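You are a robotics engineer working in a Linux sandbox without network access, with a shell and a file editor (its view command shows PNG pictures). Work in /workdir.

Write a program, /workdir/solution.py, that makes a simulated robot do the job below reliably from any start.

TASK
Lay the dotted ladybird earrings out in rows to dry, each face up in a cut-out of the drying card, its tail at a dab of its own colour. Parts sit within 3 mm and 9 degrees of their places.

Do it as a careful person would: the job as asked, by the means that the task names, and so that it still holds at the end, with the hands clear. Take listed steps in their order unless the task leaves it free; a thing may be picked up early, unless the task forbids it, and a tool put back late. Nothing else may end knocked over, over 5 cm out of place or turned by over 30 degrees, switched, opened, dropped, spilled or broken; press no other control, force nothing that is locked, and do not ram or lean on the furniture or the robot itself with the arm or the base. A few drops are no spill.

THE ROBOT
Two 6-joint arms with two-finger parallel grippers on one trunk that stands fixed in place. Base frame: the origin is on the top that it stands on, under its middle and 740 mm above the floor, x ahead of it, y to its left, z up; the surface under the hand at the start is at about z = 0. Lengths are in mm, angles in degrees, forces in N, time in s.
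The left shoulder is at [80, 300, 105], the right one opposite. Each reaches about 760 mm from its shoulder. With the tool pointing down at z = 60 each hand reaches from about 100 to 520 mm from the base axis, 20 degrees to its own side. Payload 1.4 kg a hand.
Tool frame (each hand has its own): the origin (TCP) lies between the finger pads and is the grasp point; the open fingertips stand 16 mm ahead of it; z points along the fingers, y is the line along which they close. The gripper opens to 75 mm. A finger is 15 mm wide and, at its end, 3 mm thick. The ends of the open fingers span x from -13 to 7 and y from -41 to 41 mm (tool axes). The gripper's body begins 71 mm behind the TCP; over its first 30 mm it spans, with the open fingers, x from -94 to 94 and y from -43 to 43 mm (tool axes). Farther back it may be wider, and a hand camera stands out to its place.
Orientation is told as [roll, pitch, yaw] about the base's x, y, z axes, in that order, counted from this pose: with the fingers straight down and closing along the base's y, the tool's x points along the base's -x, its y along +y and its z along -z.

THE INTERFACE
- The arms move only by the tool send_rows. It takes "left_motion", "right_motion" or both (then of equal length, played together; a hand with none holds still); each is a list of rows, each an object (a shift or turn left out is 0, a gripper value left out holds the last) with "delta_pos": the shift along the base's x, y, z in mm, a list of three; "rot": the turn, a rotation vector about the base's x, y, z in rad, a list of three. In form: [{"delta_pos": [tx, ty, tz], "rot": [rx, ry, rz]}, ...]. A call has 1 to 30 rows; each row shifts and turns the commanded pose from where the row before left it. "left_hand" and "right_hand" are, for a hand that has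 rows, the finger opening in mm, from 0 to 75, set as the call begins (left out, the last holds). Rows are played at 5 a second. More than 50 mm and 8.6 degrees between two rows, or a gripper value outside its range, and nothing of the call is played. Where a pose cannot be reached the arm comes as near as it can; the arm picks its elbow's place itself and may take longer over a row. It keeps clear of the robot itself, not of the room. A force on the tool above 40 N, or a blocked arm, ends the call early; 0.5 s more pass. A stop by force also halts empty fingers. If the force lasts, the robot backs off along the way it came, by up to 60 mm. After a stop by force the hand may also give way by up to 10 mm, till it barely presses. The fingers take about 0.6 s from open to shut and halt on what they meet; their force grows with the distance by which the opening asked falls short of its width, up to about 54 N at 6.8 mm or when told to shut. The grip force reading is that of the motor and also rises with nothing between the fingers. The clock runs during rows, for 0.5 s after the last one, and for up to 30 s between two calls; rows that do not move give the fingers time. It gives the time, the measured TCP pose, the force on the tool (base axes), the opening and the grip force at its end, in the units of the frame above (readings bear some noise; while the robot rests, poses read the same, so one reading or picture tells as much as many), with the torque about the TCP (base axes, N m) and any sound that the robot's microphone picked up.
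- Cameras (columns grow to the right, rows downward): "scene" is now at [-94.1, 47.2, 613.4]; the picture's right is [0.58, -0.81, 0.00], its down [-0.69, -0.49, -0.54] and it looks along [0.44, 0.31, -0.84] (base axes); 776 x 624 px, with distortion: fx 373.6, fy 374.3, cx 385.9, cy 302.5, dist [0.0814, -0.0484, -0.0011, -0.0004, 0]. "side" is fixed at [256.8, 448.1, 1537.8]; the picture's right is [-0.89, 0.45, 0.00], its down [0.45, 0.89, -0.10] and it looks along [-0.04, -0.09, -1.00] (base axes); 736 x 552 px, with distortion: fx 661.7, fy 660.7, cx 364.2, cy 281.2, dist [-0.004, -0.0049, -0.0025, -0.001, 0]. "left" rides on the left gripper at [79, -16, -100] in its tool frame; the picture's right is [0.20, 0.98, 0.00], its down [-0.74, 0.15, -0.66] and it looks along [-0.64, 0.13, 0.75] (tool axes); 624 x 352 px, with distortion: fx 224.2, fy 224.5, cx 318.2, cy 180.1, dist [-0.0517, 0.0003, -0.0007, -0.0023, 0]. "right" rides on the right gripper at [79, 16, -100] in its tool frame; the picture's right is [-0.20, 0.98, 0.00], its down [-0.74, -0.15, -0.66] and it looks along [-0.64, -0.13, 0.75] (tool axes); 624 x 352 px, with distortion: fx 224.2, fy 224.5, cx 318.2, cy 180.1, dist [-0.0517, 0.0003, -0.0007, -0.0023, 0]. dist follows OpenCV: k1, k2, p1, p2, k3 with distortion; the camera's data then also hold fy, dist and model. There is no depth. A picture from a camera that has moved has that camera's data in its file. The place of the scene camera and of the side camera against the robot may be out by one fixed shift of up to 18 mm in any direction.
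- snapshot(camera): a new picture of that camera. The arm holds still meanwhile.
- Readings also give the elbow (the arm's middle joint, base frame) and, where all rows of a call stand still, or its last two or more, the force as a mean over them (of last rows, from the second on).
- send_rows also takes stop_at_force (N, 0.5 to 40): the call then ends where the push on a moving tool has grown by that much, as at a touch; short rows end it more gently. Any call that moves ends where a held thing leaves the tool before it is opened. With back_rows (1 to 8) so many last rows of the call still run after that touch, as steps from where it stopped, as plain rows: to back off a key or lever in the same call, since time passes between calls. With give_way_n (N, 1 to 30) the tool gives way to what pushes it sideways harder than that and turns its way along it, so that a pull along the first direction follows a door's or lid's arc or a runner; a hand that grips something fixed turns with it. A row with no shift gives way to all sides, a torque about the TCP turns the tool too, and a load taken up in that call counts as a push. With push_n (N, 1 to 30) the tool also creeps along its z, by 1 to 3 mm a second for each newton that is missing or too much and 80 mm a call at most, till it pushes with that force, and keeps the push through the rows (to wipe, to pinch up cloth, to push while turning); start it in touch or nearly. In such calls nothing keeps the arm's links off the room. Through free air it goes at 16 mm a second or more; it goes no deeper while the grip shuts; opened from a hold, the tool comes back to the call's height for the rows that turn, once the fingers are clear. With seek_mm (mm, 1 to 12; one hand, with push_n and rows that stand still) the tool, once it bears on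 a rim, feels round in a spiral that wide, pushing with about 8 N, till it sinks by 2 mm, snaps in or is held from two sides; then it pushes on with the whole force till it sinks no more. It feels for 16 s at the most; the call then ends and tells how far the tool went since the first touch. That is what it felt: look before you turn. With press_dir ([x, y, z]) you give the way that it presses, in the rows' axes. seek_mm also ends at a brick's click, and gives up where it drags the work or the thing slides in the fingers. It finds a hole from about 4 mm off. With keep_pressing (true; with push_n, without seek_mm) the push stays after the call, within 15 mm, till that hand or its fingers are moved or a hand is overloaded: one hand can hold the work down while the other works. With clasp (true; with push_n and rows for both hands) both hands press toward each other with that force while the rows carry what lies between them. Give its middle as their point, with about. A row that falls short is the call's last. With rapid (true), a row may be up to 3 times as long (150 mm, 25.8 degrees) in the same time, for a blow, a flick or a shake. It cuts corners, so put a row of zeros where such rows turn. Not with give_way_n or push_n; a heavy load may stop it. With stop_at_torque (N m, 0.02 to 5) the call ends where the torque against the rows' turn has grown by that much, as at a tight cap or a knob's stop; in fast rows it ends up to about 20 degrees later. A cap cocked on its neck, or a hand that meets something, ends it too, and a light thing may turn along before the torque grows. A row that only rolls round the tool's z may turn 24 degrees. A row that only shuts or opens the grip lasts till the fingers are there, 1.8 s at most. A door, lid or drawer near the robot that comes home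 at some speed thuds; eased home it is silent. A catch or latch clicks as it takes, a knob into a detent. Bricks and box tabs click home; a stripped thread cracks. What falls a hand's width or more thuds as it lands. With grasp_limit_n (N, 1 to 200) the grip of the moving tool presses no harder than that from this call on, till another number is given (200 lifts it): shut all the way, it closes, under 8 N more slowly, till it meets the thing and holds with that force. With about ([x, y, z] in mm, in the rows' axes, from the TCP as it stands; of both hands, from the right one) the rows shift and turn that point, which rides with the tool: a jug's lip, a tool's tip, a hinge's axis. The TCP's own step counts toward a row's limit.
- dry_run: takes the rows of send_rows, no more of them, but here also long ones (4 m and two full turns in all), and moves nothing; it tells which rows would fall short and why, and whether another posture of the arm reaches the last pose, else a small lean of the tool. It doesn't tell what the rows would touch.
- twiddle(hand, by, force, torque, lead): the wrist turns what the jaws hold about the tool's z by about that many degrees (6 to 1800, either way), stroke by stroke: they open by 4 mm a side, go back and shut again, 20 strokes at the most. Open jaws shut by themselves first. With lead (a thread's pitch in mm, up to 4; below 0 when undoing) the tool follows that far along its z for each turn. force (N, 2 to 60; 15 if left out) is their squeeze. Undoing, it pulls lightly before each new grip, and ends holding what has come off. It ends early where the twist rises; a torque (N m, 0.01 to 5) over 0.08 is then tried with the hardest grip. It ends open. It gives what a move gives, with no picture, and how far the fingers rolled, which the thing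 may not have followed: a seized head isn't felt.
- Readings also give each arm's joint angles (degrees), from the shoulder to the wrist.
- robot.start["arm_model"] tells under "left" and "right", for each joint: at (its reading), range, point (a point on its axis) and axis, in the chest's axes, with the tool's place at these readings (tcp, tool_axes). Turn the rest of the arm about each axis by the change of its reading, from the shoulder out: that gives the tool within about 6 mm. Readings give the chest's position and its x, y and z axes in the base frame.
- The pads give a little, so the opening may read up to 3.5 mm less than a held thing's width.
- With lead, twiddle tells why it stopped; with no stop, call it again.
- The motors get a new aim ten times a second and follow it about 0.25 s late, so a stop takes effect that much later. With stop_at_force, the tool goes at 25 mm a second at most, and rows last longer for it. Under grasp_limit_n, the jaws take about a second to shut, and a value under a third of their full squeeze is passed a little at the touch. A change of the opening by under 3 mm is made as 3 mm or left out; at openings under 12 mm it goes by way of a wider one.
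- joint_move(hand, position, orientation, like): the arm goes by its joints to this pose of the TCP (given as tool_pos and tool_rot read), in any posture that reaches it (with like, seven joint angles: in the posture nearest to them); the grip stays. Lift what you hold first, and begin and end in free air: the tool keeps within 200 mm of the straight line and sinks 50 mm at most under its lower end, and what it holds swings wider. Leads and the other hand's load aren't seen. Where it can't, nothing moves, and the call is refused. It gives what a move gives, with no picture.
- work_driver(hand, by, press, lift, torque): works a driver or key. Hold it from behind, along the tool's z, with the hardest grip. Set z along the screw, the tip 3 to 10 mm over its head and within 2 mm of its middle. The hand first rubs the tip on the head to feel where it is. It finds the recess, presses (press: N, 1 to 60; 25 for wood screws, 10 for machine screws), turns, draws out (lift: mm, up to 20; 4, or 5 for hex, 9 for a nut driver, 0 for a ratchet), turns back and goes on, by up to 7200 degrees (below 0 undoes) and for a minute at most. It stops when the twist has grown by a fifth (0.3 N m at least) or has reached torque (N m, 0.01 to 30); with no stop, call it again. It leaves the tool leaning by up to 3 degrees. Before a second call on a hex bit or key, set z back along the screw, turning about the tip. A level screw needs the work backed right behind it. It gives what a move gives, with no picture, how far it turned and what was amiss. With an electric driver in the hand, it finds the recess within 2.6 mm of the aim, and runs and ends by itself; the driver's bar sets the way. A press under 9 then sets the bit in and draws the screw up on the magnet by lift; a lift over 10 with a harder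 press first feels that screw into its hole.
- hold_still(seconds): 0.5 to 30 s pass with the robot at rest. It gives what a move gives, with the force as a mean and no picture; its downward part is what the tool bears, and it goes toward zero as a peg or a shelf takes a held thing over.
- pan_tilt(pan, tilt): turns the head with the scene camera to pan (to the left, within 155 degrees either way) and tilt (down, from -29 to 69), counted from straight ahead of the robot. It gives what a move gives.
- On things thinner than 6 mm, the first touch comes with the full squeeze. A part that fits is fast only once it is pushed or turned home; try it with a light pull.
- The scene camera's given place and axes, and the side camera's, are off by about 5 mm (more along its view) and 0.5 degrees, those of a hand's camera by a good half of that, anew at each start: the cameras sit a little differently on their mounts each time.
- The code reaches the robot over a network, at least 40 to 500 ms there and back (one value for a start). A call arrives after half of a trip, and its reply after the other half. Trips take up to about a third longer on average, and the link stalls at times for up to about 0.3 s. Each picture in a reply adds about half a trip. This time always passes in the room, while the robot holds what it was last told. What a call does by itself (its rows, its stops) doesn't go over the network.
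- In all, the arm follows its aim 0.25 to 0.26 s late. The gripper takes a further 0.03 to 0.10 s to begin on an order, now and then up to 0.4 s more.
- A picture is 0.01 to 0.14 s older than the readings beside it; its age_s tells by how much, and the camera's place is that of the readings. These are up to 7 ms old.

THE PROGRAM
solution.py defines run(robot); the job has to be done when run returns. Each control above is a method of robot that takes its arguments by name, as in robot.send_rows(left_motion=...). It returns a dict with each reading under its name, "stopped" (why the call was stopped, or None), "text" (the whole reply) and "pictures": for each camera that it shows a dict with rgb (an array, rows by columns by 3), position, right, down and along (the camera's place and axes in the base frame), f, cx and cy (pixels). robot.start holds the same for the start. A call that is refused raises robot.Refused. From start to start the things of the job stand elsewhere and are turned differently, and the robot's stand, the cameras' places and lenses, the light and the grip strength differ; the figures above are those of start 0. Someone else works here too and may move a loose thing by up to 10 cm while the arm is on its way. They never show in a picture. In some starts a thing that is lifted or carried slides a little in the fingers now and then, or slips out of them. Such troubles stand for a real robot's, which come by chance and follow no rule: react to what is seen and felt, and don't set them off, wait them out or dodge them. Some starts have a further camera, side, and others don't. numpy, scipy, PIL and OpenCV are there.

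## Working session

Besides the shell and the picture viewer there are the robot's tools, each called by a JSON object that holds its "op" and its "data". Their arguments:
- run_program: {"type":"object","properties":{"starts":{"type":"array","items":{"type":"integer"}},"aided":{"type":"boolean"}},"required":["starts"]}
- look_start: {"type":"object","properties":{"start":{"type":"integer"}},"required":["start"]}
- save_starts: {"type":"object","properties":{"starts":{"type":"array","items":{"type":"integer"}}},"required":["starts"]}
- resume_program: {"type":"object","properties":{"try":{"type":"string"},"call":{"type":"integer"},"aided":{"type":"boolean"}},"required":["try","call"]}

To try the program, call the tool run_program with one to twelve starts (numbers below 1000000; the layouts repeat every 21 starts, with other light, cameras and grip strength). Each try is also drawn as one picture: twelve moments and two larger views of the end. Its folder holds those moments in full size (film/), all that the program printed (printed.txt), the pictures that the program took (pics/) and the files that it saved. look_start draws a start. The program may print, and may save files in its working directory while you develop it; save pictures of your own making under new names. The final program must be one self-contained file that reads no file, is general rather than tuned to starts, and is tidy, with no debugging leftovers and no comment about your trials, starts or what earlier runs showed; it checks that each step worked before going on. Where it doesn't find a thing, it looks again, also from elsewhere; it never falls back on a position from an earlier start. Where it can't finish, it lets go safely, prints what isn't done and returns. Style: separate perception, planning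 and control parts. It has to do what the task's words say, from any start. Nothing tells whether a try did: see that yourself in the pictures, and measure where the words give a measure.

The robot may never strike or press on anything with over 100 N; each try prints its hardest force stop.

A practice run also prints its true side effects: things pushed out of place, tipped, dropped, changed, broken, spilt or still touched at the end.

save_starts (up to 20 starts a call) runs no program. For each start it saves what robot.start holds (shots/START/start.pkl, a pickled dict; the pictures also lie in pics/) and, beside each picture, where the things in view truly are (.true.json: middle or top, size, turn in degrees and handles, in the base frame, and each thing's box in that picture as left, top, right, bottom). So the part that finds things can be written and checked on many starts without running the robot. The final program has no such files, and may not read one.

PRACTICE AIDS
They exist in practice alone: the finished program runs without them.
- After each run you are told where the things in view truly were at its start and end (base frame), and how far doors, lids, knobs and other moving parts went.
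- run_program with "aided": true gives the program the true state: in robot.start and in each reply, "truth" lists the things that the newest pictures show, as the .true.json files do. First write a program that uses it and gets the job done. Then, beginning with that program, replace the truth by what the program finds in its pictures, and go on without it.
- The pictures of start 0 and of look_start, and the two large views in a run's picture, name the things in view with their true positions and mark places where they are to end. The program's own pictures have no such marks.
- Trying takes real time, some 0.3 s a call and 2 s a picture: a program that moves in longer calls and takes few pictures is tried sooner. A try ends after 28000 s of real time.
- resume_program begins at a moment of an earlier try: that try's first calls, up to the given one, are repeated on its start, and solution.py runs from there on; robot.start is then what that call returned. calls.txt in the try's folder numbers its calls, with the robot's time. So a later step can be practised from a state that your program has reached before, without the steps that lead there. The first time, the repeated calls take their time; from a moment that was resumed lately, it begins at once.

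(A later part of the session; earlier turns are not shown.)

View /workdir/dev/a.png

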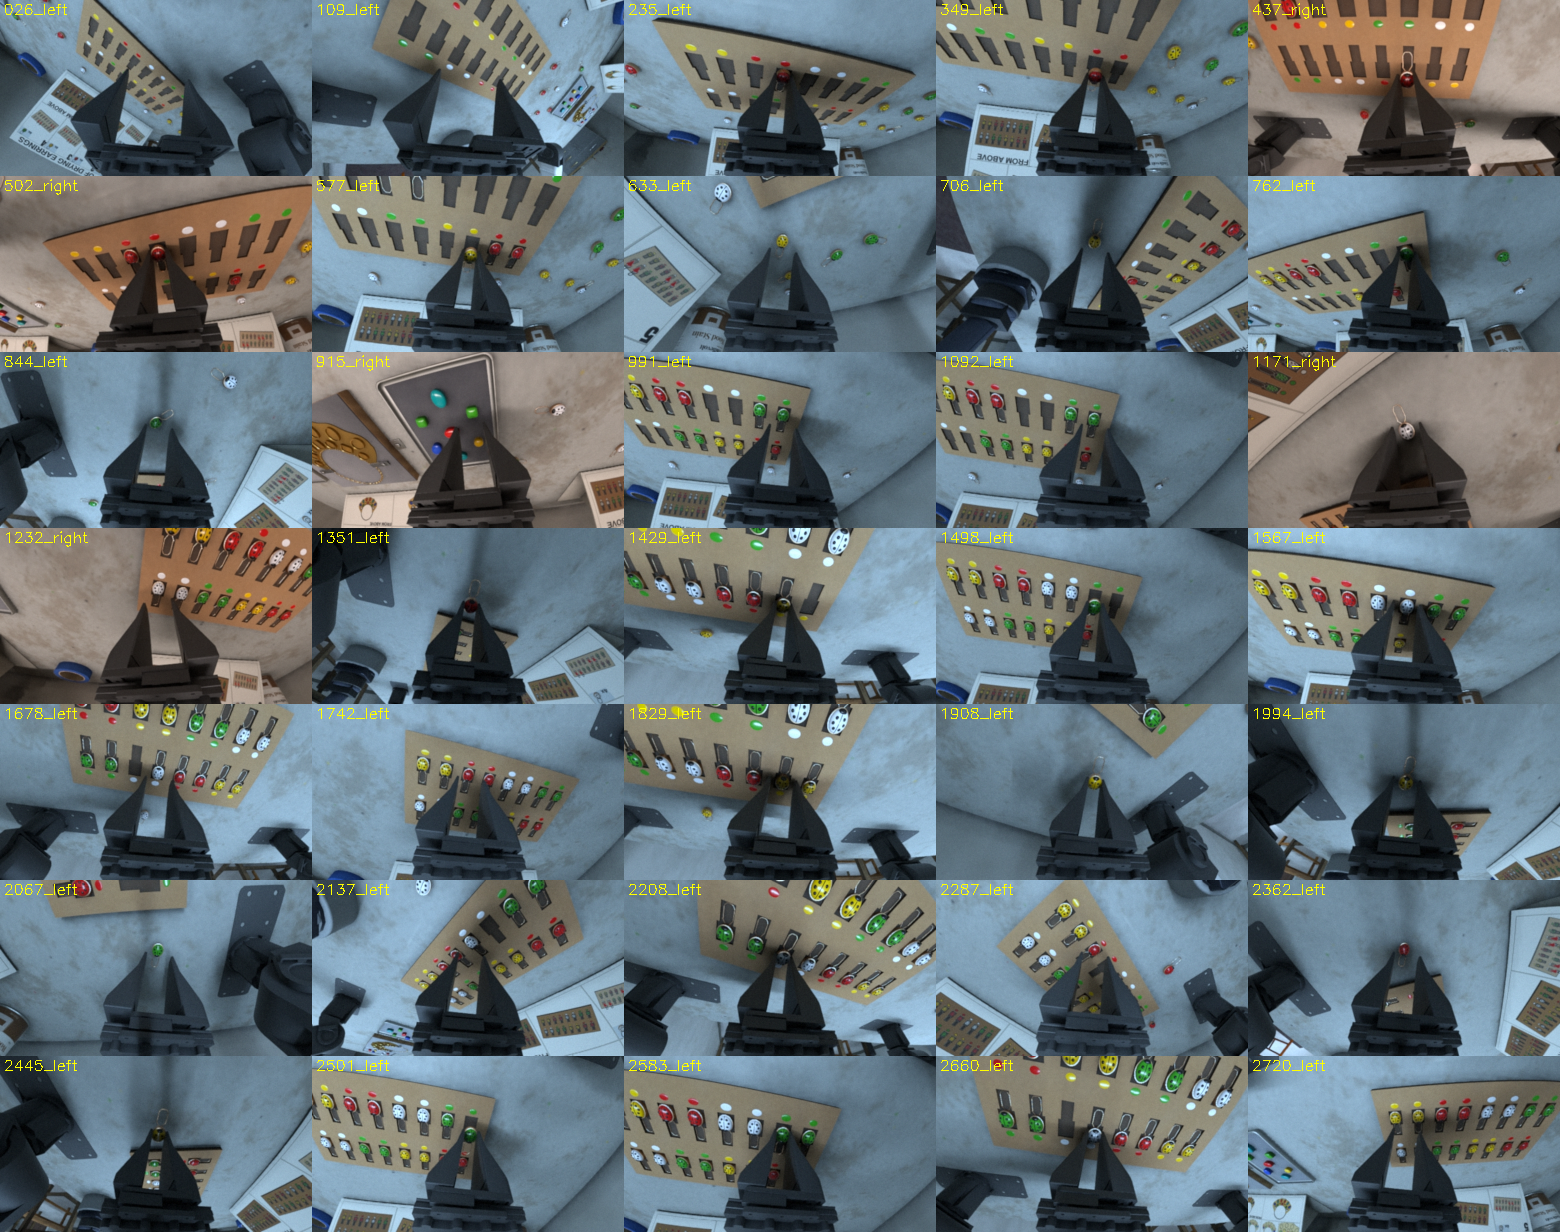

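```bash
cd /workdir; md5sum solution.py; cat src/20_card.py
```

```text
3821c7421c946ac3aaeb4422c8f0396c  solution.py


# ======================================================================================
# Perception: the card
# ======================================================================================
# Card frame: origin in the middle of its top face, x from the dabs toward the hooks, z up.

COLOURS = ("red", "yellow", "green", "white")
CARD_HALF = np.array([85.0, 155.0])
CARD_TOP = 10.3
SLOT_DEPTH = 2.25
SLOT_TAILS = np.array([(x, 36.0 * (3.5 - i), 0.0) for x in (25.0, -53.0) for i in range(8)])
SLOT_WIDE, SLOT_NARROW = (24.0, 10.05), (46.0, 7.05)     # where each part ends, its half width
DABS = SLOT_TAILS + (-7.3, 0.0, 0.5)


def card_edges():
    """Points on the edges of the card and its cut-outs, and their normals toward the top face."""
    rows = []
    (step, wide), (end, narrow) = SLOT_WIDE, SLOT_NARROW
    for x, y, _ in SLOT_TAILS:
        for side in (-1, 1):
            for part in (0.12, 0.37, 0.63, 0.88):
                rows.append((x + step * part, y + side * wide, 0, side))
                rows.append((x + step + (end - step) * part, y + side * narrow, 0, side))
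            for part in (0.25, 0.7):
                rows.append((x, y + side * part * wide, -1, 0))
                rows.append((x + end, y + side * part * narrow, 1, 0))
    for side in (-1, 1):
        rows += [(side * CARD_HALF[0], y, -side, 0) for y in np.linspace(-149, 149, 50)]
        rows += [(x, side * CARD_HALF[1], 0, -side) for x in np.linspace(-79, 79, 28)]
    rows = np.array(rows, float)
    zeros = np.zeros(len(rows))
    return np.c_[rows[:, :2], zeros], np.c_[rows[:, 2:], zeros]


EDGE_POINTS, EDGE_NORMALS = card_edges()


def warmth(rgb):
    """Red over blue, from -1 to 1: high on the card, whatever its shade."""
    return (rgb[..., 0] - rgb[..., 2]) / (rgb[..., 0] + rgb[..., 2] + 12.0)


@dataclass
class CardFit:
    seen: np.ndarray          # the card's pose in the camera's frame
    share: float              # share of the edge points in view that were found
    count: int                # their number


def find_edges(picture, image, seen, reach, keep):
    """The strongest rise within reach pixels across each of the kept edge points."""
    points, normals = EDGE_POINTS[keep], EDGE_NORMALS[keep]
    at = picture.pixels(apply(seen, points))
    along = picture.pixels(apply(seen, points + np.cross(normals, (0, 0, 0.5)))) - at
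    across = np.c_[along[:, 1], -along[:, 0]] / (np.linalg.norm(along, axis=1)[:, None] + 1e-9)
    outward = ((picture.pixels(apply(seen, points + 0.5 * normals)) - at) * across).sum(1)
    across *= np.sign(outward)[:, None]
    steps = np.arange(-reach - 1, reach + 1.01, 0.25)
    profile = sample(image, at[:, None] + steps[None, :, None] * across[:, None])
    rise = profile[:, 8:] - profile[:, :-8]
    best = rise.argmax(1)
    rows, peak = np.arange(len(best)), np.clip(best, 2, rise.shape[1] - 3)
    before, top, after = (rise[rows, peak + k] for k in (-2, 0, 2))
    shift = steps[peak + 4] + 0.25 * (before - after) / np.minimum(before - 2 * top + after, -1e-6)
    found = (best == peak) & (top > 3 + 0.12 * np.abs(profile).max(1)) & (np.abs(shift) < reach)
    return points[found], (at + shift[:, None] * across)[found], across[found]


def fit_card(picture, seen, reaches=(6, 4, 2.5, 2)):
    """Refine the card's pose in the camera's frame on its edges; None if too few are found."""
    image = cv2.GaussianBlur(picture.rgb[..., 0] - picture.rgb[..., 2], (0, 0), 0.6)
    prior = np.diag([1 / 8.0] * 3 + [1 / rad(3)] * 3)
    for reach in reaches:
        points = apply(seen, EDGE_POINTS)
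        keep = picture.shows(points, reach + 2)
        if keep.sum() < 40:
            return None
        points, edge, across = find_edges(picture, image, seen, reach, keep)
        if len(points) < 30:
            return None
        weights = np.ones(len(points))
        for _ in range(5):
            trials = seen @ step_pose(np.vstack([np.zeros(6), np.diag([1e-2] * 3 + [1e-4] * 3)]))
            errors = ((picture.pixels(apply(trials, points)) - edge) * across).sum(-1)
            jacobian = ((errors[1:] - errors[0]).T / ([1e-2] * 3 + [1e-4] * 3))
            weights = 1 / (1 + (errors[0] / (reach / 6)) ** 2)
            weight = (jacobian.T * weights) @ jacobian
            seen = seen @ step_pose(-np.linalg.solve(weight + prior ** 2, (jacobian.T * weights) @ errors[0]))
    count = int((np.abs(errors[0]) < 0.7).sum())
    return CardFit(seen, count / keep.sum(), count)


def card_template(scale, size):
    """What the card adds to card_clues, as weights; the middle of the image is its middle."""
    x, y = (np.indices((size, size))[::-1] - (size - 1) / 2) * scale

    def box(x0, x1, y0, half):
        return (x > x0) & (x < x1) & (np.abs(y - y0) < half)

    face = box(-CARD_HALF[0], CARD_HALF[0], 0, CARD_HALF[1])
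    border = box(-CARD_HALF[0] - 12, CARD_HALF[0] + 12, 0, CARD_HALF[1] + 12) & ~face
    slots, dabs = np.zeros_like(face), np.zeros_like(face)
    for (tail, middle, _), dab in zip(SLOT_TAILS, DABS):
        for end, half in (SLOT_WIDE, SLOT_NARROW):
            slots |= box(tail, tail + end, middle, half)
        dabs |= np.hypot(x - dab[0], y - dab[1]) < 5
    top = face & ~slots & ~dabs
    return np.dstack([0.4 * top - 1.0 * border, 0.4 * top - 1.0 * slots, 3.0 * dabs - 0.1 * top]).astype(np.float32)


def card_clues(top):
    """Per cell of a top view: how brown it is, how much lighter than its surroundings, how dab-like."""
    view, valid, scale = 128 * top.rgb, top.valid, top.scale
    brown = np.clip((warmth(view) - 0.12) / 0.15, 0, 1) * (view[..., 1] > view[..., 2])
    light = np.log(view[..., 0] + 8)
    lighter = np.clip((light - cv2.GaussianBlur(light, (0, 0), 14 / scale)) / 0.25, -1, 1)
    hue = view / (view.sum(-1, keepdims=True) + 24)
    card_hue = np.median(hue[brown > 0.9], 0) if (brown > 0.9).any() else hue.mean((0, 1))
    odd = np.clip(np.linalg.norm(hue - card_hue, axis=-1) / 0.15, 0, 1) * (view.max(-1) > 50)
    among_brown = np.clip(2 * cv2.GaussianBlur(brown, (0, 0), 12 / scale) - 0.5, 0, 1)
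    return (np.dstack([brown, lighter * among_brown, odd * among_brown]) * valid[..., None]).astype(np.float32)


def search_card(pictures, middle, half, yaws):
    """The card's pose that best explains the pictures, within half of middle and among yaws."""
    scale, size = 2.5, 153
    clues = card_clues(TopView(pictures, middle, np.asarray(half) + scale * (size - 1) / 2, scale, CARD_TOP))
    template, best = card_template(scale, size), (-np.inf, None)
    for yaw in yaws:
        turn = cv2.getRotationMatrix2D(((size - 1) / 2,) * 2, -np.degrees(yaw), 1.0)
        scores = cv2.matchTemplate(clues, cv2.warpAffine(template, turn, (size, size)), cv2.TM_CCORR)
        _, score, _, at = cv2.minMaxLoc(scores)
        if score > best[0]:
            best = (score, flat_pose(*(np.asarray(middle) - half + scale * np.array(at)), yaw, CARD_TOP))
    return best[1]


# The log ratio of each dab's colour to the card's, at its deepest and when paled by glare.
DEEP_TINTS = np.array([(0.15, -1.6, -1.5), (0.33, 0.37, -2.8), (-1.05, 0.12, -1.1), (0.48, 0.72, 1.1)])
PALE_TINTS = np.array([(0.22, -0.55, -0.35), (0.33, 0.4, -0.2), (-0.55, 0.2, -0.25), (0.25, 0.5, 0.8)])


def read_dabs(picture, seen):
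    """Each dab's index in COLOURS, judged against the card beside it; -1 where it can't be told."""
    ring = 2.2 * axis_turn(2, np.arange(6) * np.pi / 3)[:, :, 0]
    offsets = np.vstack([ring, [(0, 0, 0), (0, 12, 0), (0, -12, 0), (-9, 0, 0)]])
    points = apply(seen, (DABS[:, None] + offsets).reshape(-1, 3))
    clear = picture.shows(points)
    colours = sample(picture.rgb, picture.pixels(points)).reshape(len(DABS), -1, 3)
    tint = np.log((np.median(colours[:, :7], 1) + 4) / (np.median(colours[:, 7:], 1) + 4))
    misses = to_segment(tint[:, None], DEEP_TINTS, PALE_TINTS)
    sure = clear.reshape(len(DABS), -1).all(1) & (misses.min(1) < 0.5 * np.linalg.norm(tint, axis=1))
    return np.where(sure, misses.argmin(1), -1)


def dab_votes(picture, seen, dabs):
    """How many dabs show the colour known for them, less twice those that show another."""
    read = read_dabs(picture, seen)
    both = (read >= 0) & (dabs >= 0)
    return int((read == dabs)[both].sum() - 2 * (read != dabs)[both].sum())


def settle_card(picture, seen, dabs):
    """Fit the card from a rough pose that may be out by whole cut-outs."""
    reaches = (10, 8, 6, 4, 2.5, 2)
    first = fit_card(picture, seen, reaches)
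    if first is None:
        return None
    shifts = [(78.0 * row, 36.0 * column, 0.0) for row in (-1, 0, 1) for column in range(-4, 5)]
    poses = [first.seen @ pose(place=shift) for shift in sorted(shifts, key=np.linalg.norm)]
    poses.sort(key=lambda m: -dab_votes(picture, m, dabs))
    fits = [fit for fit in (fit_card(picture, m, reaches[2:]) for m in poses[:4]) if fit]
    return max(fits, default=None,
               key=lambda fit: fit.share + 0.02 * dab_votes(picture, fit.seen, dabs))
```

```bash
cd /workdir; cat src/45_scene.py; cat dev/load.py
```

```text
# ======================================================================================
# Perception: what is known of the scene
# ======================================================================================

SEATS = pose(place=SLOT_TAILS + (12.15, 0.0, -SLOT_DEPTH))
SEAT_PLAY = np.array([2.0, 2.0, rad(4)])
NECK = np.array([14.0, 0.0, HOOK_HEIGHT])
NECK_RISE, NECK_PLAY = 0.75, 1.2      # of a seated earring's neck: upward, and upward plus toward the hook


@dataclass(eq=False)
class Earring:
    """An earring that isn't seated yet."""
    place: np.ndarray
    colour: int
    checked: bool = False     # whether a hand's camera has shown how it lies
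    handled: int = 0


class Scene:
    """The card, the earrings and the room, kept up to date from pictures."""

    def __init__(self):
        self.card = self.room = self.unseen = None
        self.head = HeadModel()
        self.votes = np.zeros((len(DABS), len(COLOURS)))
        self.filled = np.zeros(len(DABS), bool)
        self.sightings = [[] for _ in DABS]   # for each cut-out: slopes of sight, and how the neck seemed shifted
        self.loose, self.false_spots, self.neutrals = [], [], {}

    @property
    def dabs(self):
        return np.where(self.votes.any(1), self.votes.argmax(1), -1)

    @property
    def seated(self):
        return self.card @ SEATS[self.filled]

    def open_slots(self, colour):
        return np.flatnonzero((self.dabs == colour) & ~self.filled)

    def from_card(self, points):
        return to_box(apply(inverse(self.card), np.atleast_2d(points))[..., :2], CARD_HALF)

    def resting(self, m):
        """The level pose on the table or on the card below this pose."""
        return levelled(m, CARD_TOP if self.from_card(m[:3, 3])[0] < 0 else 0.0)

    def others(self, earring=None):
        """The poses of all known earrings but this one."""
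        return np.array([other.place for other in self.loose if other is not earring]
                        + list(self.seated)).reshape(-1, 4, 4)

    def count_dabs(self, picture, seen):
        read = read_dabs(picture, seen)
        shown = np.flatnonzero((read >= 0) & ~self.filled)
        self.votes[shown, read[shown]] += 1

    def balance(self, picture, camera):
        """Set the picture's neutral colour from the bare table in it, else from the camera's last picture."""
        colour = table_colour(picture, self.card)
        if colour is not None:
            self.neutrals[camera] = colour
        picture.neutral = self.neutrals.get(camera, picture.neutral)

    def find_card(self, pictures):
        """Search scene pictures of the whole table for the card; returns whether it was found."""
        rough = search_card(pictures, (280.0, 0.0), (220.0, 620.0), rad(np.arange(0, 360, 4)))
        fits = [(settle_card(with_domes(picture, rough @ SEATS[self.filled]), inverse(picture.pose) @ rough, self.dabs),
                 picture) for picture in pictures]
        fits = sorted(((fit, picture) for fit, picture in fits if fit and fit.count > 120 and fit.share > 0.5),
                      key=lambda entry: -entry[0].count)
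        if not fits:
            return False
        fit, picture = fits[0]
        if self.card is None:
            self.head.calibrate([(each.read_pose, other.seen) for other, each in fits
                                 if apart(each.pose @ other.seen, picture.pose @ fit.seen) < 30])
        card = levelled(self.head.camera(picture.read_pose) @ fit.seen, CARD_TOP)
        if self.card is None or not same_place(card, self.card):
            self.card = card
        self.count_dabs(picture, fit.seen)
        return True

    def survey(self, pictures, extra):
        """Map the room and list the earrings from scene pictures; the extra ones only add earrings."""
        for picture in [*pictures, *extra]:
            picture.pose = self.head.camera(picture.read_pose)
        tops = [TopView(group, TABLE_MIDDLE, TABLE_HALF, 2.5, 3.0) for group in (pictures, extra) if group]
        spots = [spot for top in tops for spot in find_spots(top) if lies_on_table(top, spot[0])]
        eye = np.mean([each.pose[:3, 3] for each in pictures], 0)
        self.room = Room(tops[0], eye, self.card, [place for place, _ in spots])
        self.unseen = ~np.any([ndimage.binary_erosion(top.valid, iterations=4) for top in tops], 0)
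        self.add_spots(spots)

    def add_spots(self, spots):
        """List the spots on the table that no known earring accounts for."""
        for place, colour in spots:
            here = flat_pose(*place[:2], 0.0)
            listed = np.array([*self.others(), *(spot.place for spot in self.false_spots)]).reshape(-1, 4, 4)
            if self.room.is_table(place) and self.from_card(place)[0] > 4 and np.all(apart(listed, here) > 20):
                self.loose.append(Earring(here, int(colour)))

    def trusted(self, picture, fit, expected=False):
        """Whether a fit of the card is good; the dabs have to confirm it, unless it is clear and as expected."""
        if fit is None or fit.count < 70 or fit.share < 0.5:
            return False
        clear = expected and fit.count > 120 and fit.share > 0.7
        return dab_votes(picture, fit.seen, self.dabs) >= (0 if clear else 2)

    def sight_card(self, picture, search):
        """The card's pose in the frame of a hand's camera whose own pose is only roughly known, or None."""
        card = self.card
        if search:
            card = search_card([picture], card[:2, 3], (60.0, 60.0), yaw_of(card) + rad(np.arange(-10, 11, 2)))
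        fit = settle_card(with_domes(picture, self.seated), inverse(picture.pose) @ card, self.dabs)
        if not self.trusted(picture, fit) or fit.count < 130:
            return None
        self.count_dabs(picture, fit.seen)
        return fit.seen

    def track_card(self, picture, held=None):
        """The card's pose as a hand's picture shows it near its last place; None if it isn't there."""
        picture = with_domes(picture, [*self.seated] + ([] if held is None else [held]))
        seen = inverse(picture.pose) @ self.card
        fit = fit_card(picture, seen, (8, 6, 4, 2.5, 2))
        if not self.trusted(picture, fit, expected=True):
            fit = settle_card(picture, seen, self.dabs)
            if not self.trusted(picture, fit):
                return None
        self.card = levelled(picture.pose @ fit.seen, CARD_TOP)
        return picture.pose @ fit.seen

    def unlisted(self, picture, middle, spare=None):
        """Yield the fits of the earrings in a hand's picture that aren't listed, or are the spare one;
        those nearest to middle, a pose, come first."""
        top = TopView([picture], middle[:2, 3], (140.0, 140.0), 2.0, middle[2, 3] + 5)
        known = [*self.others(spare), *self.card @ pose(place=DABS)]
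        guesses = [(self.resting(pose(place=place)), colour) for place, colour in find_spots(top)
                   if self.room.is_table(place) and apart(np.array(known), pose(place=place)).min() > 9]
        if spare is not None:
            guesses.append((spare.place, spare.colour))
        for guess, colour in sorted(guesses, key=lambda entry: apart(entry[0], middle))[:8]:
            fit = fit_lying(picture, guess, colour, 6)
            if fit and np.all(apart(self.others(spare), picture.pose @ fit.seen) > 12):
                yield fit

    def find_earring(self, picture, earring):
        """Bring an earring's pose up to date from a hand's picture; returns whether it was found."""
        earring.checked = False
        for fit in self.unlisted(picture, earring.place, earring):
            place = self.resting(picture.pose @ fit.seen)
            if fit.colour == earring.colour or apart(place, earring.place) < 15:
                earring.place, earring.colour, earring.checked = place, fit.colour, True
                break
        return earring.checked

    def scan(self, picture, place):
        """List the earrings that a hand's picture shows round a place."""
        for fit in self.unlisted(picture, self.resting(pose(place=place))):
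            self.loose.append(Earring(self.resting(picture.pose @ fit.seen), fit.colour))

    def reopen(self, slot):
        """Count a cut-out as open, and have it looked at for what may lie there."""
        self.filled[slot] = False
        place = self.resting(self.card @ SEATS[slot])
        if np.all(apart(self.others(), place) > 12):
            self.loose.append(Earring(place, self.dabs[slot]))

    def slot_under(self, earring):
        """The open cut-out of its colour in or on which an earring lies, or None."""
        return next((slot for slot in self.open_slots(earring.colour)
                     if apart(self.card @ SEATS[slot], earring.place) < 8), None)

    def is_seated(self, picture, card, slot):
        """Whether a picture, which shows the card at this pose, and the earlier ones of a cut-out
        show an earring lying right down in it. Once a hook has shown on the edge, later views don't count."""
        seat = card @ SEATS[slot]
        fit = fit_lying(picture, seat, self.dabs[slot], 4, rad(np.arange(-10, 11, 5)))
        if fit is None:
            return False
        camera = inverse(seat) @ picture.pose
        lying, slope = camera @ fit.seen, sight_slope(camera, NECK)
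        if np.all(np.abs(slope) < (0.9, 0.45)) and not self.hook_on_edge(slot):
            self.sightings[slot].append(np.r_[slope, (apply(lying, NECK[None])[0] - NECK)[:2]])
        return np.all(np.abs(pose_step(lying)[[0, 1, 5]]) < SEAT_PLAY) and not self.hook_on_edge(slot)

    def parallax(self, slot):
        """How unlike the views of a cut-out have been, and how far they put the earring's neck
        above its place and toward the hook's end."""
        sightings = np.reshape(self.sightings[slot] or np.zeros(4), (-1, 4))
        mean = sightings.mean(0)
        slopes, shifts = np.split(sightings - mean, 2, 1)
        spread = np.linalg.norm(slopes)
        height = (slopes * shifts).sum() / max(spread, 0.3) ** 2
        return spread, height, mean[2] - height * mean[0]

    def hook_on_edge(self, slot):
        """Whether the views of a cut-out show the earring's hook resting on the card's top."""
        _, height, along = self.parallax(slot)
        return height > NECK_RISE or height + along > NECK_PLAY

    def new_slope(self, slot):
        """A slope of sight along a cut-out, from the end that it has been seen from least."""
        return self.card[:2, 0] * (-0.45 if sum(each[0] for each in self.sightings[slot]) > 0 else 0.45)


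def same_place(a, b, shift=8.0, turn=rad(2.5)):
    return apart(a, b) < shift and abs(wrapped(yaw_of(a) - yaw_of(b))) < turn


def fit_held(picture, mount, held, colour):
    """Refine a held earring's pose in the tool frame; None if it doesn't show there."""
    seen = inverse(mount) @ held
    fit = EarringView(picture, seen, colour).refine(seen, (3, 1, 0, 0, 0, rad(8)))
    return mount @ fit.seen if fit.sound else None
import glob,pickle,json,sys,time
for f in sorted(glob.glob('/workdir/src/[0-8]*.py')): exec(compile(open(f).read(),f,'exec'))
np.set_printoptions(suppress=True,linewidth=190,precision=2)
deg=np.degrees
def start_of(s): return pickle.load(open(f'/workdir/shots/{s}/start.pkl','rb'))
def truth_of(s):
    th={}
    for f in glob.glob(f'/workdir/shots/{s}/pics/*.true.json'):
        for t in json.load(open(f))['things']: th[(t['name'],tuple(t['centre']))]=t
    return list(th.values())
def save(im,name='a'): cv2.imwrite(f'/workdir/dev/{name}.png',np.clip(im,0,255).astype(np.uint8)[:,:,::-1])
def grid(ims,n):
    ims=list(ims)
    while len(ims)%n: ims.append(ims[0]*0)
    return np.vstack([np.hstack(ims[i:i+n]) for i in range(0,len(ims),n)])
def draw_fit(p,seen,size=200,txt='',mm=32):
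    c=apply(seen,np.array([[9,0,3.]]));at=p.pixels(c)[0];r=mm*p.focal[0]/c[0,2];k=size/(2*r)
    M=np.array([[k,0,size/2-k*at[0]],[0,k,size/2-k*at[1]]]);im=np.ascontiguousarray(np.clip(cv2.warpAffine(p.rgb,M,(size,size),flags=cv2.INTER_CUBIC),0,255).astype(np.uint8))
    for P,col in((np.array([(x,s*y,8.5) for x,y,_,_ in MARKS[:3] for s in(-1,1)]),(0,255,255)),(HOOK,(0,80,255)),(np.array([[8.4,0,7.]]),(255,0,255))):
        for u in p.pixels(apply(seen,P))*k+M[:,2]:cv2.circle(im,tuple(int(v) for v in u*16),16,col,-1,cv2.LINE_AA,4)
    for i,t in enumerate(txt.split('\n')):cv2.putText(im,t,(2,11+12*i),0,.38,(255,255,0))
    return im
def log_of(run): return pickle.load(open(glob.glob(f'/workdir/runs/{run}/log.pkl')[0] if glob.glob(f'/workdir/runs/{run}/log.pkl') else glob.glob(f'/workdir/runs/{run}*/log.pkl')[0],'rb'))
def pic_of(l):
    p=Picture.__new__(Picture);p.rgb=l[3].astype('f');p.focal,p.centre,p.dist,p.read_pose,p.pose=l[4:9];p.tool,p.mount,p.opening,p.tag=l[9],l[10],l[11],l[2];return p
class FakeRobot:
    def __init__(s,st): s.start=st
class Run:
    def __init__(s,name):
        s.dir=(glob.glob(f'/workdir/runs/{name}') or sorted(glob.glob(f'/workdir/runs/{name}*')))[0];s.log=pickle.load(open(s.dir+'/log.pkl','rb'));s.start=s.log[0][1]
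        s.files=sorted((f for f in glob.glob(s.dir+'/pics/*.png') if not f.split('/')[-1].startswith('000_')),key=lambda f:int(f.split('/')[-1].split('_')[0]))
        s.info={l[1]:l[2] for l in s.log if l[0]=='pic'};s.trace=open(s.dir+'/trace.txt').read().split('\n')
    def job(s,i):
        d=s.info[i];j=Job(FakeRobot(s.start));sc=j.scene;sc.card,sc.filled,sc.votes,sc.head.numbers=d['card'],d['filled'].copy(),d['votes'].copy(),d['head'];sc.loose=[Earring(*e) for e in d['loose']]
        for a,x in zip(j.arms,d['arms']):
            a.model.adopt(x['numbers']);a.read,a.command,a.held,a.opening,a.parked,a.calibrated=[x[k] for k in 'read command held opening parked calibrated'.split()]
        return j
    def pic(s,i):
        d=s.info[i];p=Picture.__new__(Picture);f=s.files[i-1] if i else s.dir+'/pics/000_scene.png';assert d['cam'] in f.split('/')[-1],(f,d['cam'])
        p.rgb=cv2.imread(f)[:,:,::-1].astype('f');p.focal,p.centre,p.dist,p.read_pose,p.pose,p.neutral=[d[k] for k in 'focal centre dist read_pose pose neutral'.split()];j=s.job(i);p.job=j;p.cam=d['cam'];p.truth=d['truth'];p.i=i
        if d['cam']=='scene':
            p.hidden=robot_cover(p.pose,[MAST]+[c for a in j.arms for c in arm_capsules(a.kinematics,a.links)],[a.kinematics.base for a in j.arms])
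        else:
            p.arm=j.arms[d['cam']=='right'];p.hidden=hand_cover(p.arm.model.mount,p.arm.opening)
        return p
    def at(s,word): return [(int(l[6:].split()[0]),l) for l in s.trace if word in l and l[5:6]=='p']
def label(im,t):
    im=np.ascontiguousarray(np.clip(im,0,255).astype(np.uint8));cv2.putText(im,str(t),(3,14),0,.5,(255,255,0));return im
def true_card(T):
    c=[t for t in T or [] if 'card' in t['name']];return flat_pose(*c[0]['centre'][:2],rad(c[0]['yaw']+90),CARD_TOP) if c else None
def true_ears(T):
    return [(flat_pose(*t['centre'][:2],rad(t['yaw']+90),t['centre'][2]-5)@pose(place=(-11,0,0)),COLOURS.index(t['name'].split()[0]),t) for t in T or [] if 'lady' in t['name']]
def set_pic(o):
    p=Picture.__new__(Picture);p.rgb=o['rgb'].astype('f');p.focal,p.centre,p.dist=o['lens'];p.pose,p.read_pose,p.neutral=o['pose'],o['read_pose'],o['neutral'];p.hidden=hand_cover(o['mount'],o['opening']);return p
def load_sets(pat='*'): return [o for f in sorted(glob.glob(f'/workdir/dev/sets/{pat}.pkl')) for o in pickle.load(open(f,'rb'))]
def with_room(R,i):
    """job at picture i, with the room from the last survey before it"""
    job=R.job(i);S=[k for k in R.info if 0<k<=i and R.info[k]['cam']=='scene'][-3:];L=job.scene.loose;job.scene.loose=[]
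    job.scene.survey([R.pic(k) for k in S],[]);job.scene.loose=L;return job
```

```bash
cd /workdir; cat src/70_job.py
```

```text
# ======================================================================================
# The job
# ======================================================================================

class Job:
    """Takes the earrings to the card colour by colour, checking each step."""

    HEAD_POSES = ((50, 58), (0, 60), (-50, 58))
    VIEW_HEIGHTS = ((45.0, 80.0, 130.0), (120.0, 80.0, 170.0))
    SIDE_SLOPES = np.array([(0.6, 0.0), (-0.3, 0.5), (-0.3, -0.5)])
    PICK_TOLERANCE = np.r_[1.5, 1.5, 3.0, rad([2, 2, 2.5])]
    SEAT_TOLERANCE = np.r_[0.4, 0.4, 1.5, rad([2.5, 2.5, 1.0])]
    DRIFT = pose(place=(0.45, 0.0, 0.0))      # of an earring from the fingers to its rest, in the tool frame
    RELEASE = pose(place=(-0.3, 0.0, DROP))   # from a seat; a round tail slides in, but a hook would catch
    MOST_ROUNDS, MOST_TURNS, MOST_HANDLINGS, MOST_SEARCH_RISK = 4, 200, 10, 14

    def __init__(self, robot):
        self.robot = robot
        self.arms = [Arm(robot, hand) for hand in ("left", "right")]
        self.scene = Scene()
        self.planner = Planner(self.scene, self.arms)
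        self.turns = 0

    # ---- looking -----------------------------------------------------------------------

    def scene_picture(self, data):
        """A picture from the scene camera, with its true pose and what the robot hides in it."""
        picture = Picture(data)
        picture.pose = self.scene.head.camera(picture.read_pose)
        capsules = [MAST] + [capsule for arm in self.arms for capsule in arm_capsules(arm.kinematics, arm.links)]
        picture.hidden = robot_cover(picture.pose, capsules, [arm.kinematics.base for arm in self.arms])
        self.scene.balance(picture, "scene")
        return picture

    def look_round(self):
        """Scene pictures of the whole table, from which the card's place is brought up to date."""
        for shift in (0, 20, -20):
            pictures = []
            for pan, tilt in self.HEAD_POSES:
                self.robot.pan_tilt(pan=pan + shift, tilt=tilt)
                pictures.append(self.scene_picture(self.robot.snapshot(camera="scene")["pictures"]["scene"]))
            if self.scene.find_card(pictures):
                return pictures
        raise Setback("the card isn't to be seen")

    def survey(self, extra=()):
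        for arm in self.arms:
            self.park(arm)
        self.scene.survey(self.look_round(), extra)

    def look(self, arm):
        picture = arm.look()
        self.scene.balance(picture, arm.hand)
        return picture

    def look_at(self, place, heights, slope=None, most_risk=BARRED):
        """Bring a hand's camera over a place; returns that arm and its picture."""
        (_, tool, risk), arm = min(((self.planner.view(arm, place, heights, slope), arm) for arm in self.arms),
                                   key=lambda entry: entry[0][0])
        if not risk < most_risk:
            raise Unreachable("there is no safe view of that place")
        if arm.parked or not arm.calibrated:
            self.use(arm)
            tool = self.planner.view(arm, place, heights, slope)[1]
        self.go(arm, tool)
        return arm, self.look(arm)

    def inspect(self, earring):
        """See how an earring lies, and strike it off the list if it is seated or isn't there."""
        for heights in self.VIEW_HEIGHTS:
            _, picture = self.look_at(earring.place[:3, 3], heights)
            slot = self.scene.slot_under(earring)
            if slot is not None and self.scene.is_seated(picture, self.card_in(picture), slot):
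                self.scene.loose.remove(earring)
                self.scene.filled[slot] = True
                return
            if self.scene.find_earring(picture, earring):
                return
        self.scene.loose.remove(earring)
        self.scene.false_spots.append(earring)
        self.scene.scan(picture, earring.place[:3, 3])

    def look_again(self, spot):
        """Look at a struck-off spot from the sides, as glare can hide a hook, and list it if it is an earring."""
        for slope in self.SIDE_SLOPES:
            with suppress(Unreachable):
                _, picture = self.look_at(spot.place[:3, 3], self.VIEW_HEIGHTS[0], slope, self.MOST_SEARCH_RISK)
                if self.scene.find_earring(picture, spot):
                    self.scene.false_spots.remove(spot)
                    self.scene.loose.append(spot)
                    return

    def card_in(self, picture, held=None):
        """The card's pose in a hand's picture, where it has to be near its last place."""
        before, card = self.scene.card, self.scene.track_card(picture, held)
        if card is None or not same_place(before, card):
            raise Setback("the card has been moved")
        return card

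    # ---- moving ------------------------------------------------------------------------

    def reach(self, arm, links, opening):
        """Go along a clear way to these link angles."""
        for least_rounds in (0, 3, 6):
            path = self.planner.route(arm, links, opening, least_rounds)
            if path is not None:
                with suppress(Unreachable):
                    return arm.follow(path, opening if arm.held is None else None, rehearse=True)
        self.planner.avoid(arm, links)
        raise Unreachable("no clear way was found")

    def go(self, arm, tool, opening=OPEN):
        self.reach(arm, arm.model.solve(tool), opening)

    def rise(self, arm):
        """Lift the fingertips clear of the work."""
        height = apply(arm.tool, TIP[None])[0, 2]
        if height < HOVER - 3:
            arm.slide(raised(arm.tool, HOVER + CARD_TOP / 2 - height))

    def park(self, arm):
        for tries_left in (2, 1, 0):
            try:
                if not arm.parked:
                    self.rise(arm)
                    self.reach(arm, HOME, OPEN)
                    arm.park()
            except Setback:
                self.planner.avoid(arm, arm.links)
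                if not tries_left:
                    raise

    def use(self, arm):
        """Make this the working arm, with the other one out of its way."""
        if arm.parked and not all(each.parked for each in self.arms):
            self.survey()
        for _ in range(3):
            if not arm.calibrated:
                self.calibrate(arm)
        if not arm.calibrated:
            raise Setback(f"the {arm.hand} hand's place can't be told from the card")
        if arm.parked:
            arm.unpark()

    def calibrate(self, arm):
        """Learn where a hand truly is from views of the card, which has to lie still meanwhile."""
        card, views, pictures = self.scene.card, [], []
        arm.model.adopt(ArmModel.USUAL)
        if arm.parked:
            arm.unpark()
        for tool in self.planner.card_views(arm, 11):
            try:
                self.go(arm, tool, WIDE_OPEN)
            except Unreachable:
                continue
            pictures.append(self.look(arm))
            seen = self.scene.sight_card(pictures[-1], search=len(views) < 3)
            if seen is not None:
                views.append((arm.read, arm.command, seen))
                arm.model.calibrate(views, card)
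        steady = len(views) >= 6
        if steady:
            fingertips = find_fingertips(pictures, arm.model.mount, arm.opening)
            steady = np.sort(arm.model.calibrate(views, card, fingertips))[-2] < 3
        self.survey()
        arm.calibrated = steady and same_place(card, self.scene.card)

    # ---- handling ----------------------------------------------------------------------

    def come_over(self, arm, earring, grasp):
        """Bring the fingers over an earring for this grasp; returns whether it lies as planned for."""
        planned = earring.place
        self.go(arm, raised(planned @ grasp, HOVER))
        if not self.scene.find_earring(self.look(arm), earring):
            self.planner.avoid(arm, arm.links, 3)
        return earring.checked and same_place(planned, earring.place, 10, rad(8))

    def come_down(self, arm, place, grasp):
        """Rest the fingertips at a grasp of an earring's place; returns how much higher the table is felt."""
        arm.slide(raised(place @ grasp, 4), rehearse=True)
        arm.settle(lambda: (inverse(grasp), raised(place, 4)), self.PICK_TOLERANCE, 6)
        arm.touch_down(place @ grasp)
        return arm.miss(arm.links, inverse(grasp), place)[2]

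    def pick(self, arm, earring, grasp):
        """Close the fingers on the earring below them and lift it.

        Where the resting hand can't make the earring out, it lies on the line of sight from above,
        at the height at which the table is felt.
        """
        place, lead = earring.place, np.eye(4)
        toward_camera = np.r_[-sight_slope(arm.tool @ arm.model.mount, place[:3, 3] + DOME_MIDDLE), 1.0]
        for play in (3.0, 3.0, 4.0):
            aim = place @ lead
            felt = self.come_down(arm, aim, grasp)
            picture = self.look(arm)
            fit = fit_lying(picture, raised(place, felt), earring.colour, 5, rad([-8, -4, 0, 4, 8]))
            place = picture.pose @ fit.seen if fit else pose(place=felt * toward_camera) @ place
            if fit is None and place[2, 3] > earring.place[2, 3] + 5:
                raise Setback("the fingers don't come down beside the earring")
            if np.all(np.abs(arm.miss(arm.links, inverse(grasp), place)[:2]) < play):
                break
            lead = flat_pose(*-0.6 * arm.miss(arm.links, inverse(grasp), aim)[:2], 0.0)
            arm.slide(raised(arm.tool, 4))
        else:
            raise Setback("the fingers don't come to the earring's middle")
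        held = inverse(arm.tool) @ place
        held[1, 3] = 0.0
        arm.set_fingers(0.0)
        arm.held = held
        if not 12 < arm.opening < 25:
            raise Setback("the fingers didn't close on the earring")
        arm.slide(raised(arm.tool, HOVER))
        held = fit_held(self.look(arm), arm.model.mount, arm.held, earring.colour)
        if held is not None:
            arm.held = held

    def drag(self, arm, earring, grip, spot):
        """Draw the earring below the fingers toward a spot by its hook."""
        arm.set_fingers(0.0)
        self.come_down(arm, earring.place, grip)
        arm.scrape((spot - earring.place)[:2, 3])
        earring.place = spot
        self.rise(arm)

    def seat(self, arm, earring, slot):
        """Line the held earring up over its cut-out, let it drop in and check how it lies."""
        def aim():
            picture = self.look(arm)
            held = fit_held(picture, arm.model.mount, arm.held, earring.colour)
            if held is None or not same_place(inverse(arm.held) @ held, np.eye(4), 1.2, rad(5)):
                raise Setback("the earring has slid in the fingers")
            if not same_place(inverse(arm.held) @ held, np.eye(4), 0.75, rad(2.7)):
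                arm.held = held
            return self.DRIFT @ arm.held, self.card_in(picture, arm.tool @ arm.held) @ SEATS[slot] @ self.RELEASE

        self.go(arm, raised(self.scene.card @ SEATS[slot] @ inverse(arm.held), DROP + 22))
        arm.slide(raised(aim()[1] @ inverse(arm.held), 1.0), rehearse=True)
        if arm.settle(aim, self.SEAT_TOLERANCE, 14) > 2:
            self.scene.reopen(slot)
            raise Setback("the earring doesn't come to its cut-out")
        self.let_go(arm, earring)
        self.scene.sightings[slot].clear()
        picture = self.look(arm)
        if self.scene.is_seated(picture, self.card_in(picture), slot):
            self.scene.loose.remove(earring)
            self.scene.filled[slot] = True

    def put_down(self, arm, earring, spot):
        tool = spot @ inverse(arm.held)
        self.go(arm, raised(tool, HOVER))
        arm.slide(raised(tool, 4), rehearse=True)
        arm.touch_down(tool)
        self.let_go(arm, earring)

    def let_go(self, arm, earring):
        earring.place, earring.checked = self.scene.resting(arm.tool @ arm.held), False
        arm.held = None
        arm.set_fingers(OPEN)
        arm.slide(raised(arm.tool, HOVER))

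    def handle(self, earring):
        """Take one step with this earring: look at it, or move it toward its cut-out."""
        if not earring.checked:
            return self.inspect(earring)
        transfer = self.planner.transfer(earring)
        if transfer is None:
            earring.handled = self.MOST_HANDLINGS
        elif transfer.arm.parked:
            self.use(transfer.arm)
        elif self.come_over(transfer.arm, earring, transfer.grasp):
            earring.handled, earring.checked = earring.handled + 1, False
            self.carry_out(transfer, earring)

    def carry_out(self, transfer, earring):
        if transfer.dragged:
            return self.drag(transfer.arm, earring, transfer.grasp, transfer.spot)
        self.pick(transfer.arm, earring, transfer.grasp)
        if transfer.slot is None:
            self.put_down(transfer.arm, earring, transfer.spot)
        else:
            self.seat(transfer.arm, earring, transfer.slot)

    def empty_hand(self, arm, earring):
        """Put down what a hand holds, on a free part of the table if that can be reached."""
        for _ in range(3):
            if arm.held is None or arm.opening < 12:
                break
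            with suppress(Setback):
                self.rise(arm)
                self.reach(arm, HOME, OPEN)
                self.look_round()
            try:
                self.put_down(arm, earring, self.planner.resting_spot(arm, earring, arm.held))
            except Setback:
                self.planner.avoid(arm, arm.links)
        if arm.held is not None:
            with suppress(Setback):
                self.let_go(arm, earring)

    def attempt(self, step, *arguments, earring=None):
        """Take a step; after a setback, empty the hand and, unless a move was merely left out, look round anew."""
        try:
            step(*arguments)
        except (Setback, self.robot.Refused) as setback:
            if earring is not None:
                earring.handled += 1
            harmless = isinstance(setback, Unreachable)
            for arm in (arm for arm in self.arms if not arm.parked):
                if not harmless:
                    self.planner.avoid(arm, arm.links, 12 if isinstance(setback, Halted) else 2)
                self.empty_hand(arm, earring)
                with suppress(Setback):
                    self.rise(arm)
            if harmless:
                return
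            self.survey()
        self.turns += 1

    # ---- the whole ---------------------------------------------------------------------

    def candidates(self, colour):
        return [earring for earring in self.scene.loose
                if earring.colour == colour and earring.handled < self.MOST_HANDLINGS]

    def search(self, colour):
        """Look for a missing earring with the scene camera, then with the hands."""
        self.survey()
        for spot in self.scene.false_spots[::-1]:
            if spot.colour == colour and not self.candidates(colour):
                self.look_again(spot)
        for points in self.planner.lookouts():
            while len(points) and not self.candidates(colour):
                place = self.planner.next_lookout(points)
                distances = np.linalg.norm(points - place, axis=1)
                done = distances < 30
                with suppress(Unreachable):
                    arm, picture = self.look_at(place, self.VIEW_HEIGHTS[1], most_risk=self.MOST_SEARCH_RISK)
                    self.scene.scan(picture, place)
                    done |= (distances < 125) & self.planner.in_sight(arm, picture.pose, points)
                points = points[~done]

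    def lay_out(self, colour):
        """Fill the cut-outs of one colour; give up after two searches that bring no progress."""
        searches = np.zeros(len(DABS) + 1, int)       # by the number of cut-outs that were open
        while (wanted := self.scene.open_slots(colour).size) and self.turns < self.MOST_TURNS:
            earring = min(self.candidates(colour), key=self.planner.urgency, default=None)
            seen = sum(each.checked and each.colour == colour for each in self.scene.loose)
            if earring is not None:
                self.attempt(self.handle, earring, earring=earring)
            elif searches[wanted] < 2 and seen < wanted:
                searches[wanted] += 1
                self.attempt(self.search, colour)
            else:
                return

    def check_slots(self, slot, due):
        """Look at a filled cut-out and its due neighbours from a new side; strike off those that prove
        open or have now been seen from two sides."""
        scene = self.scene
        near = [other for other in due if apart(SEATS[other], SEATS[slot]) < 50]
        middle = (scene.card @ SEATS[near])[:, :3, 3].mean(0)
        _, picture = self.look_at(middle, self.VIEW_HEIGHTS[0], scene.new_slope(slot))
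        card = self.card_in(picture)
        for other in near:
            if not scene.is_seated(picture, card, other):
                scene.reopen(other)
            if not scene.filled[other] or scene.parallax(other)[0] > 0.4:
                due.remove(other)

    def check_card(self):
        """Look again at every filled cut-out; only views from two sides show a hook that rests on the edge."""
        due = list(np.flatnonzero(self.scene.filled))
        for slot in np.repeat(due, 3):
            if slot in due:
                self.attempt(self.check_slots, slot, due)

    def work(self):
        """Survey the table, lay the colours out in turn and go over the card until it is complete."""
        first = self.scene_picture(self.robot.start["pictures"]["scene"])
        for arm in self.arms:
            arm.glide(np.r_[arm.links[0], HOME[1:]], OPEN)
            arm.glide(HOME)
            arm.park()
        self.survey([first])
        self.attempt(self.use, min(self.arms, key=lambda arm: apart(pose(place=arm.kinematics.base), self.scene.card)))
        for _ in range(self.MOST_ROUNDS):
            for earring in self.scene.loose:
                earring.handled = min(earring.handled, self.MOST_HANDLINGS - 4)
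            for colour in range(len(COLOURS)):
                self.lay_out(colour)
            self.check_card()
            if self.scene.filled.all():
                break

    def stand_down(self):
        """Put down what a hand still holds and take the hands clear, as far as that can be done."""
        for arm in self.arms:
            with suppress(Setback, self.robot.Refused):
                if arm.held is not None:
                    self.empty_hand(arm, Earring(arm.tool @ arm.held, 0))
                self.park(arm)

    def report(self):
        missing = [COLOURS[dab] if dab >= 0 else "unknown" for dab in self.scene.dabs[~self.scene.filled]]
        if missing:
            print("Not done: no earring was seated at these dabs:", ", ".join(missing))
        else:
            print("All earrings lie in their cut-outs.")


def run(robot):
    """Do the job; whatever stops it, end with empty hands and tell what is left undone."""
    job = Job(robot)
    try:
        job.work()
    except Exception as trouble:
        print("Stopped early:", repr(trouble))
    job.stand_down()
    job.report()
```

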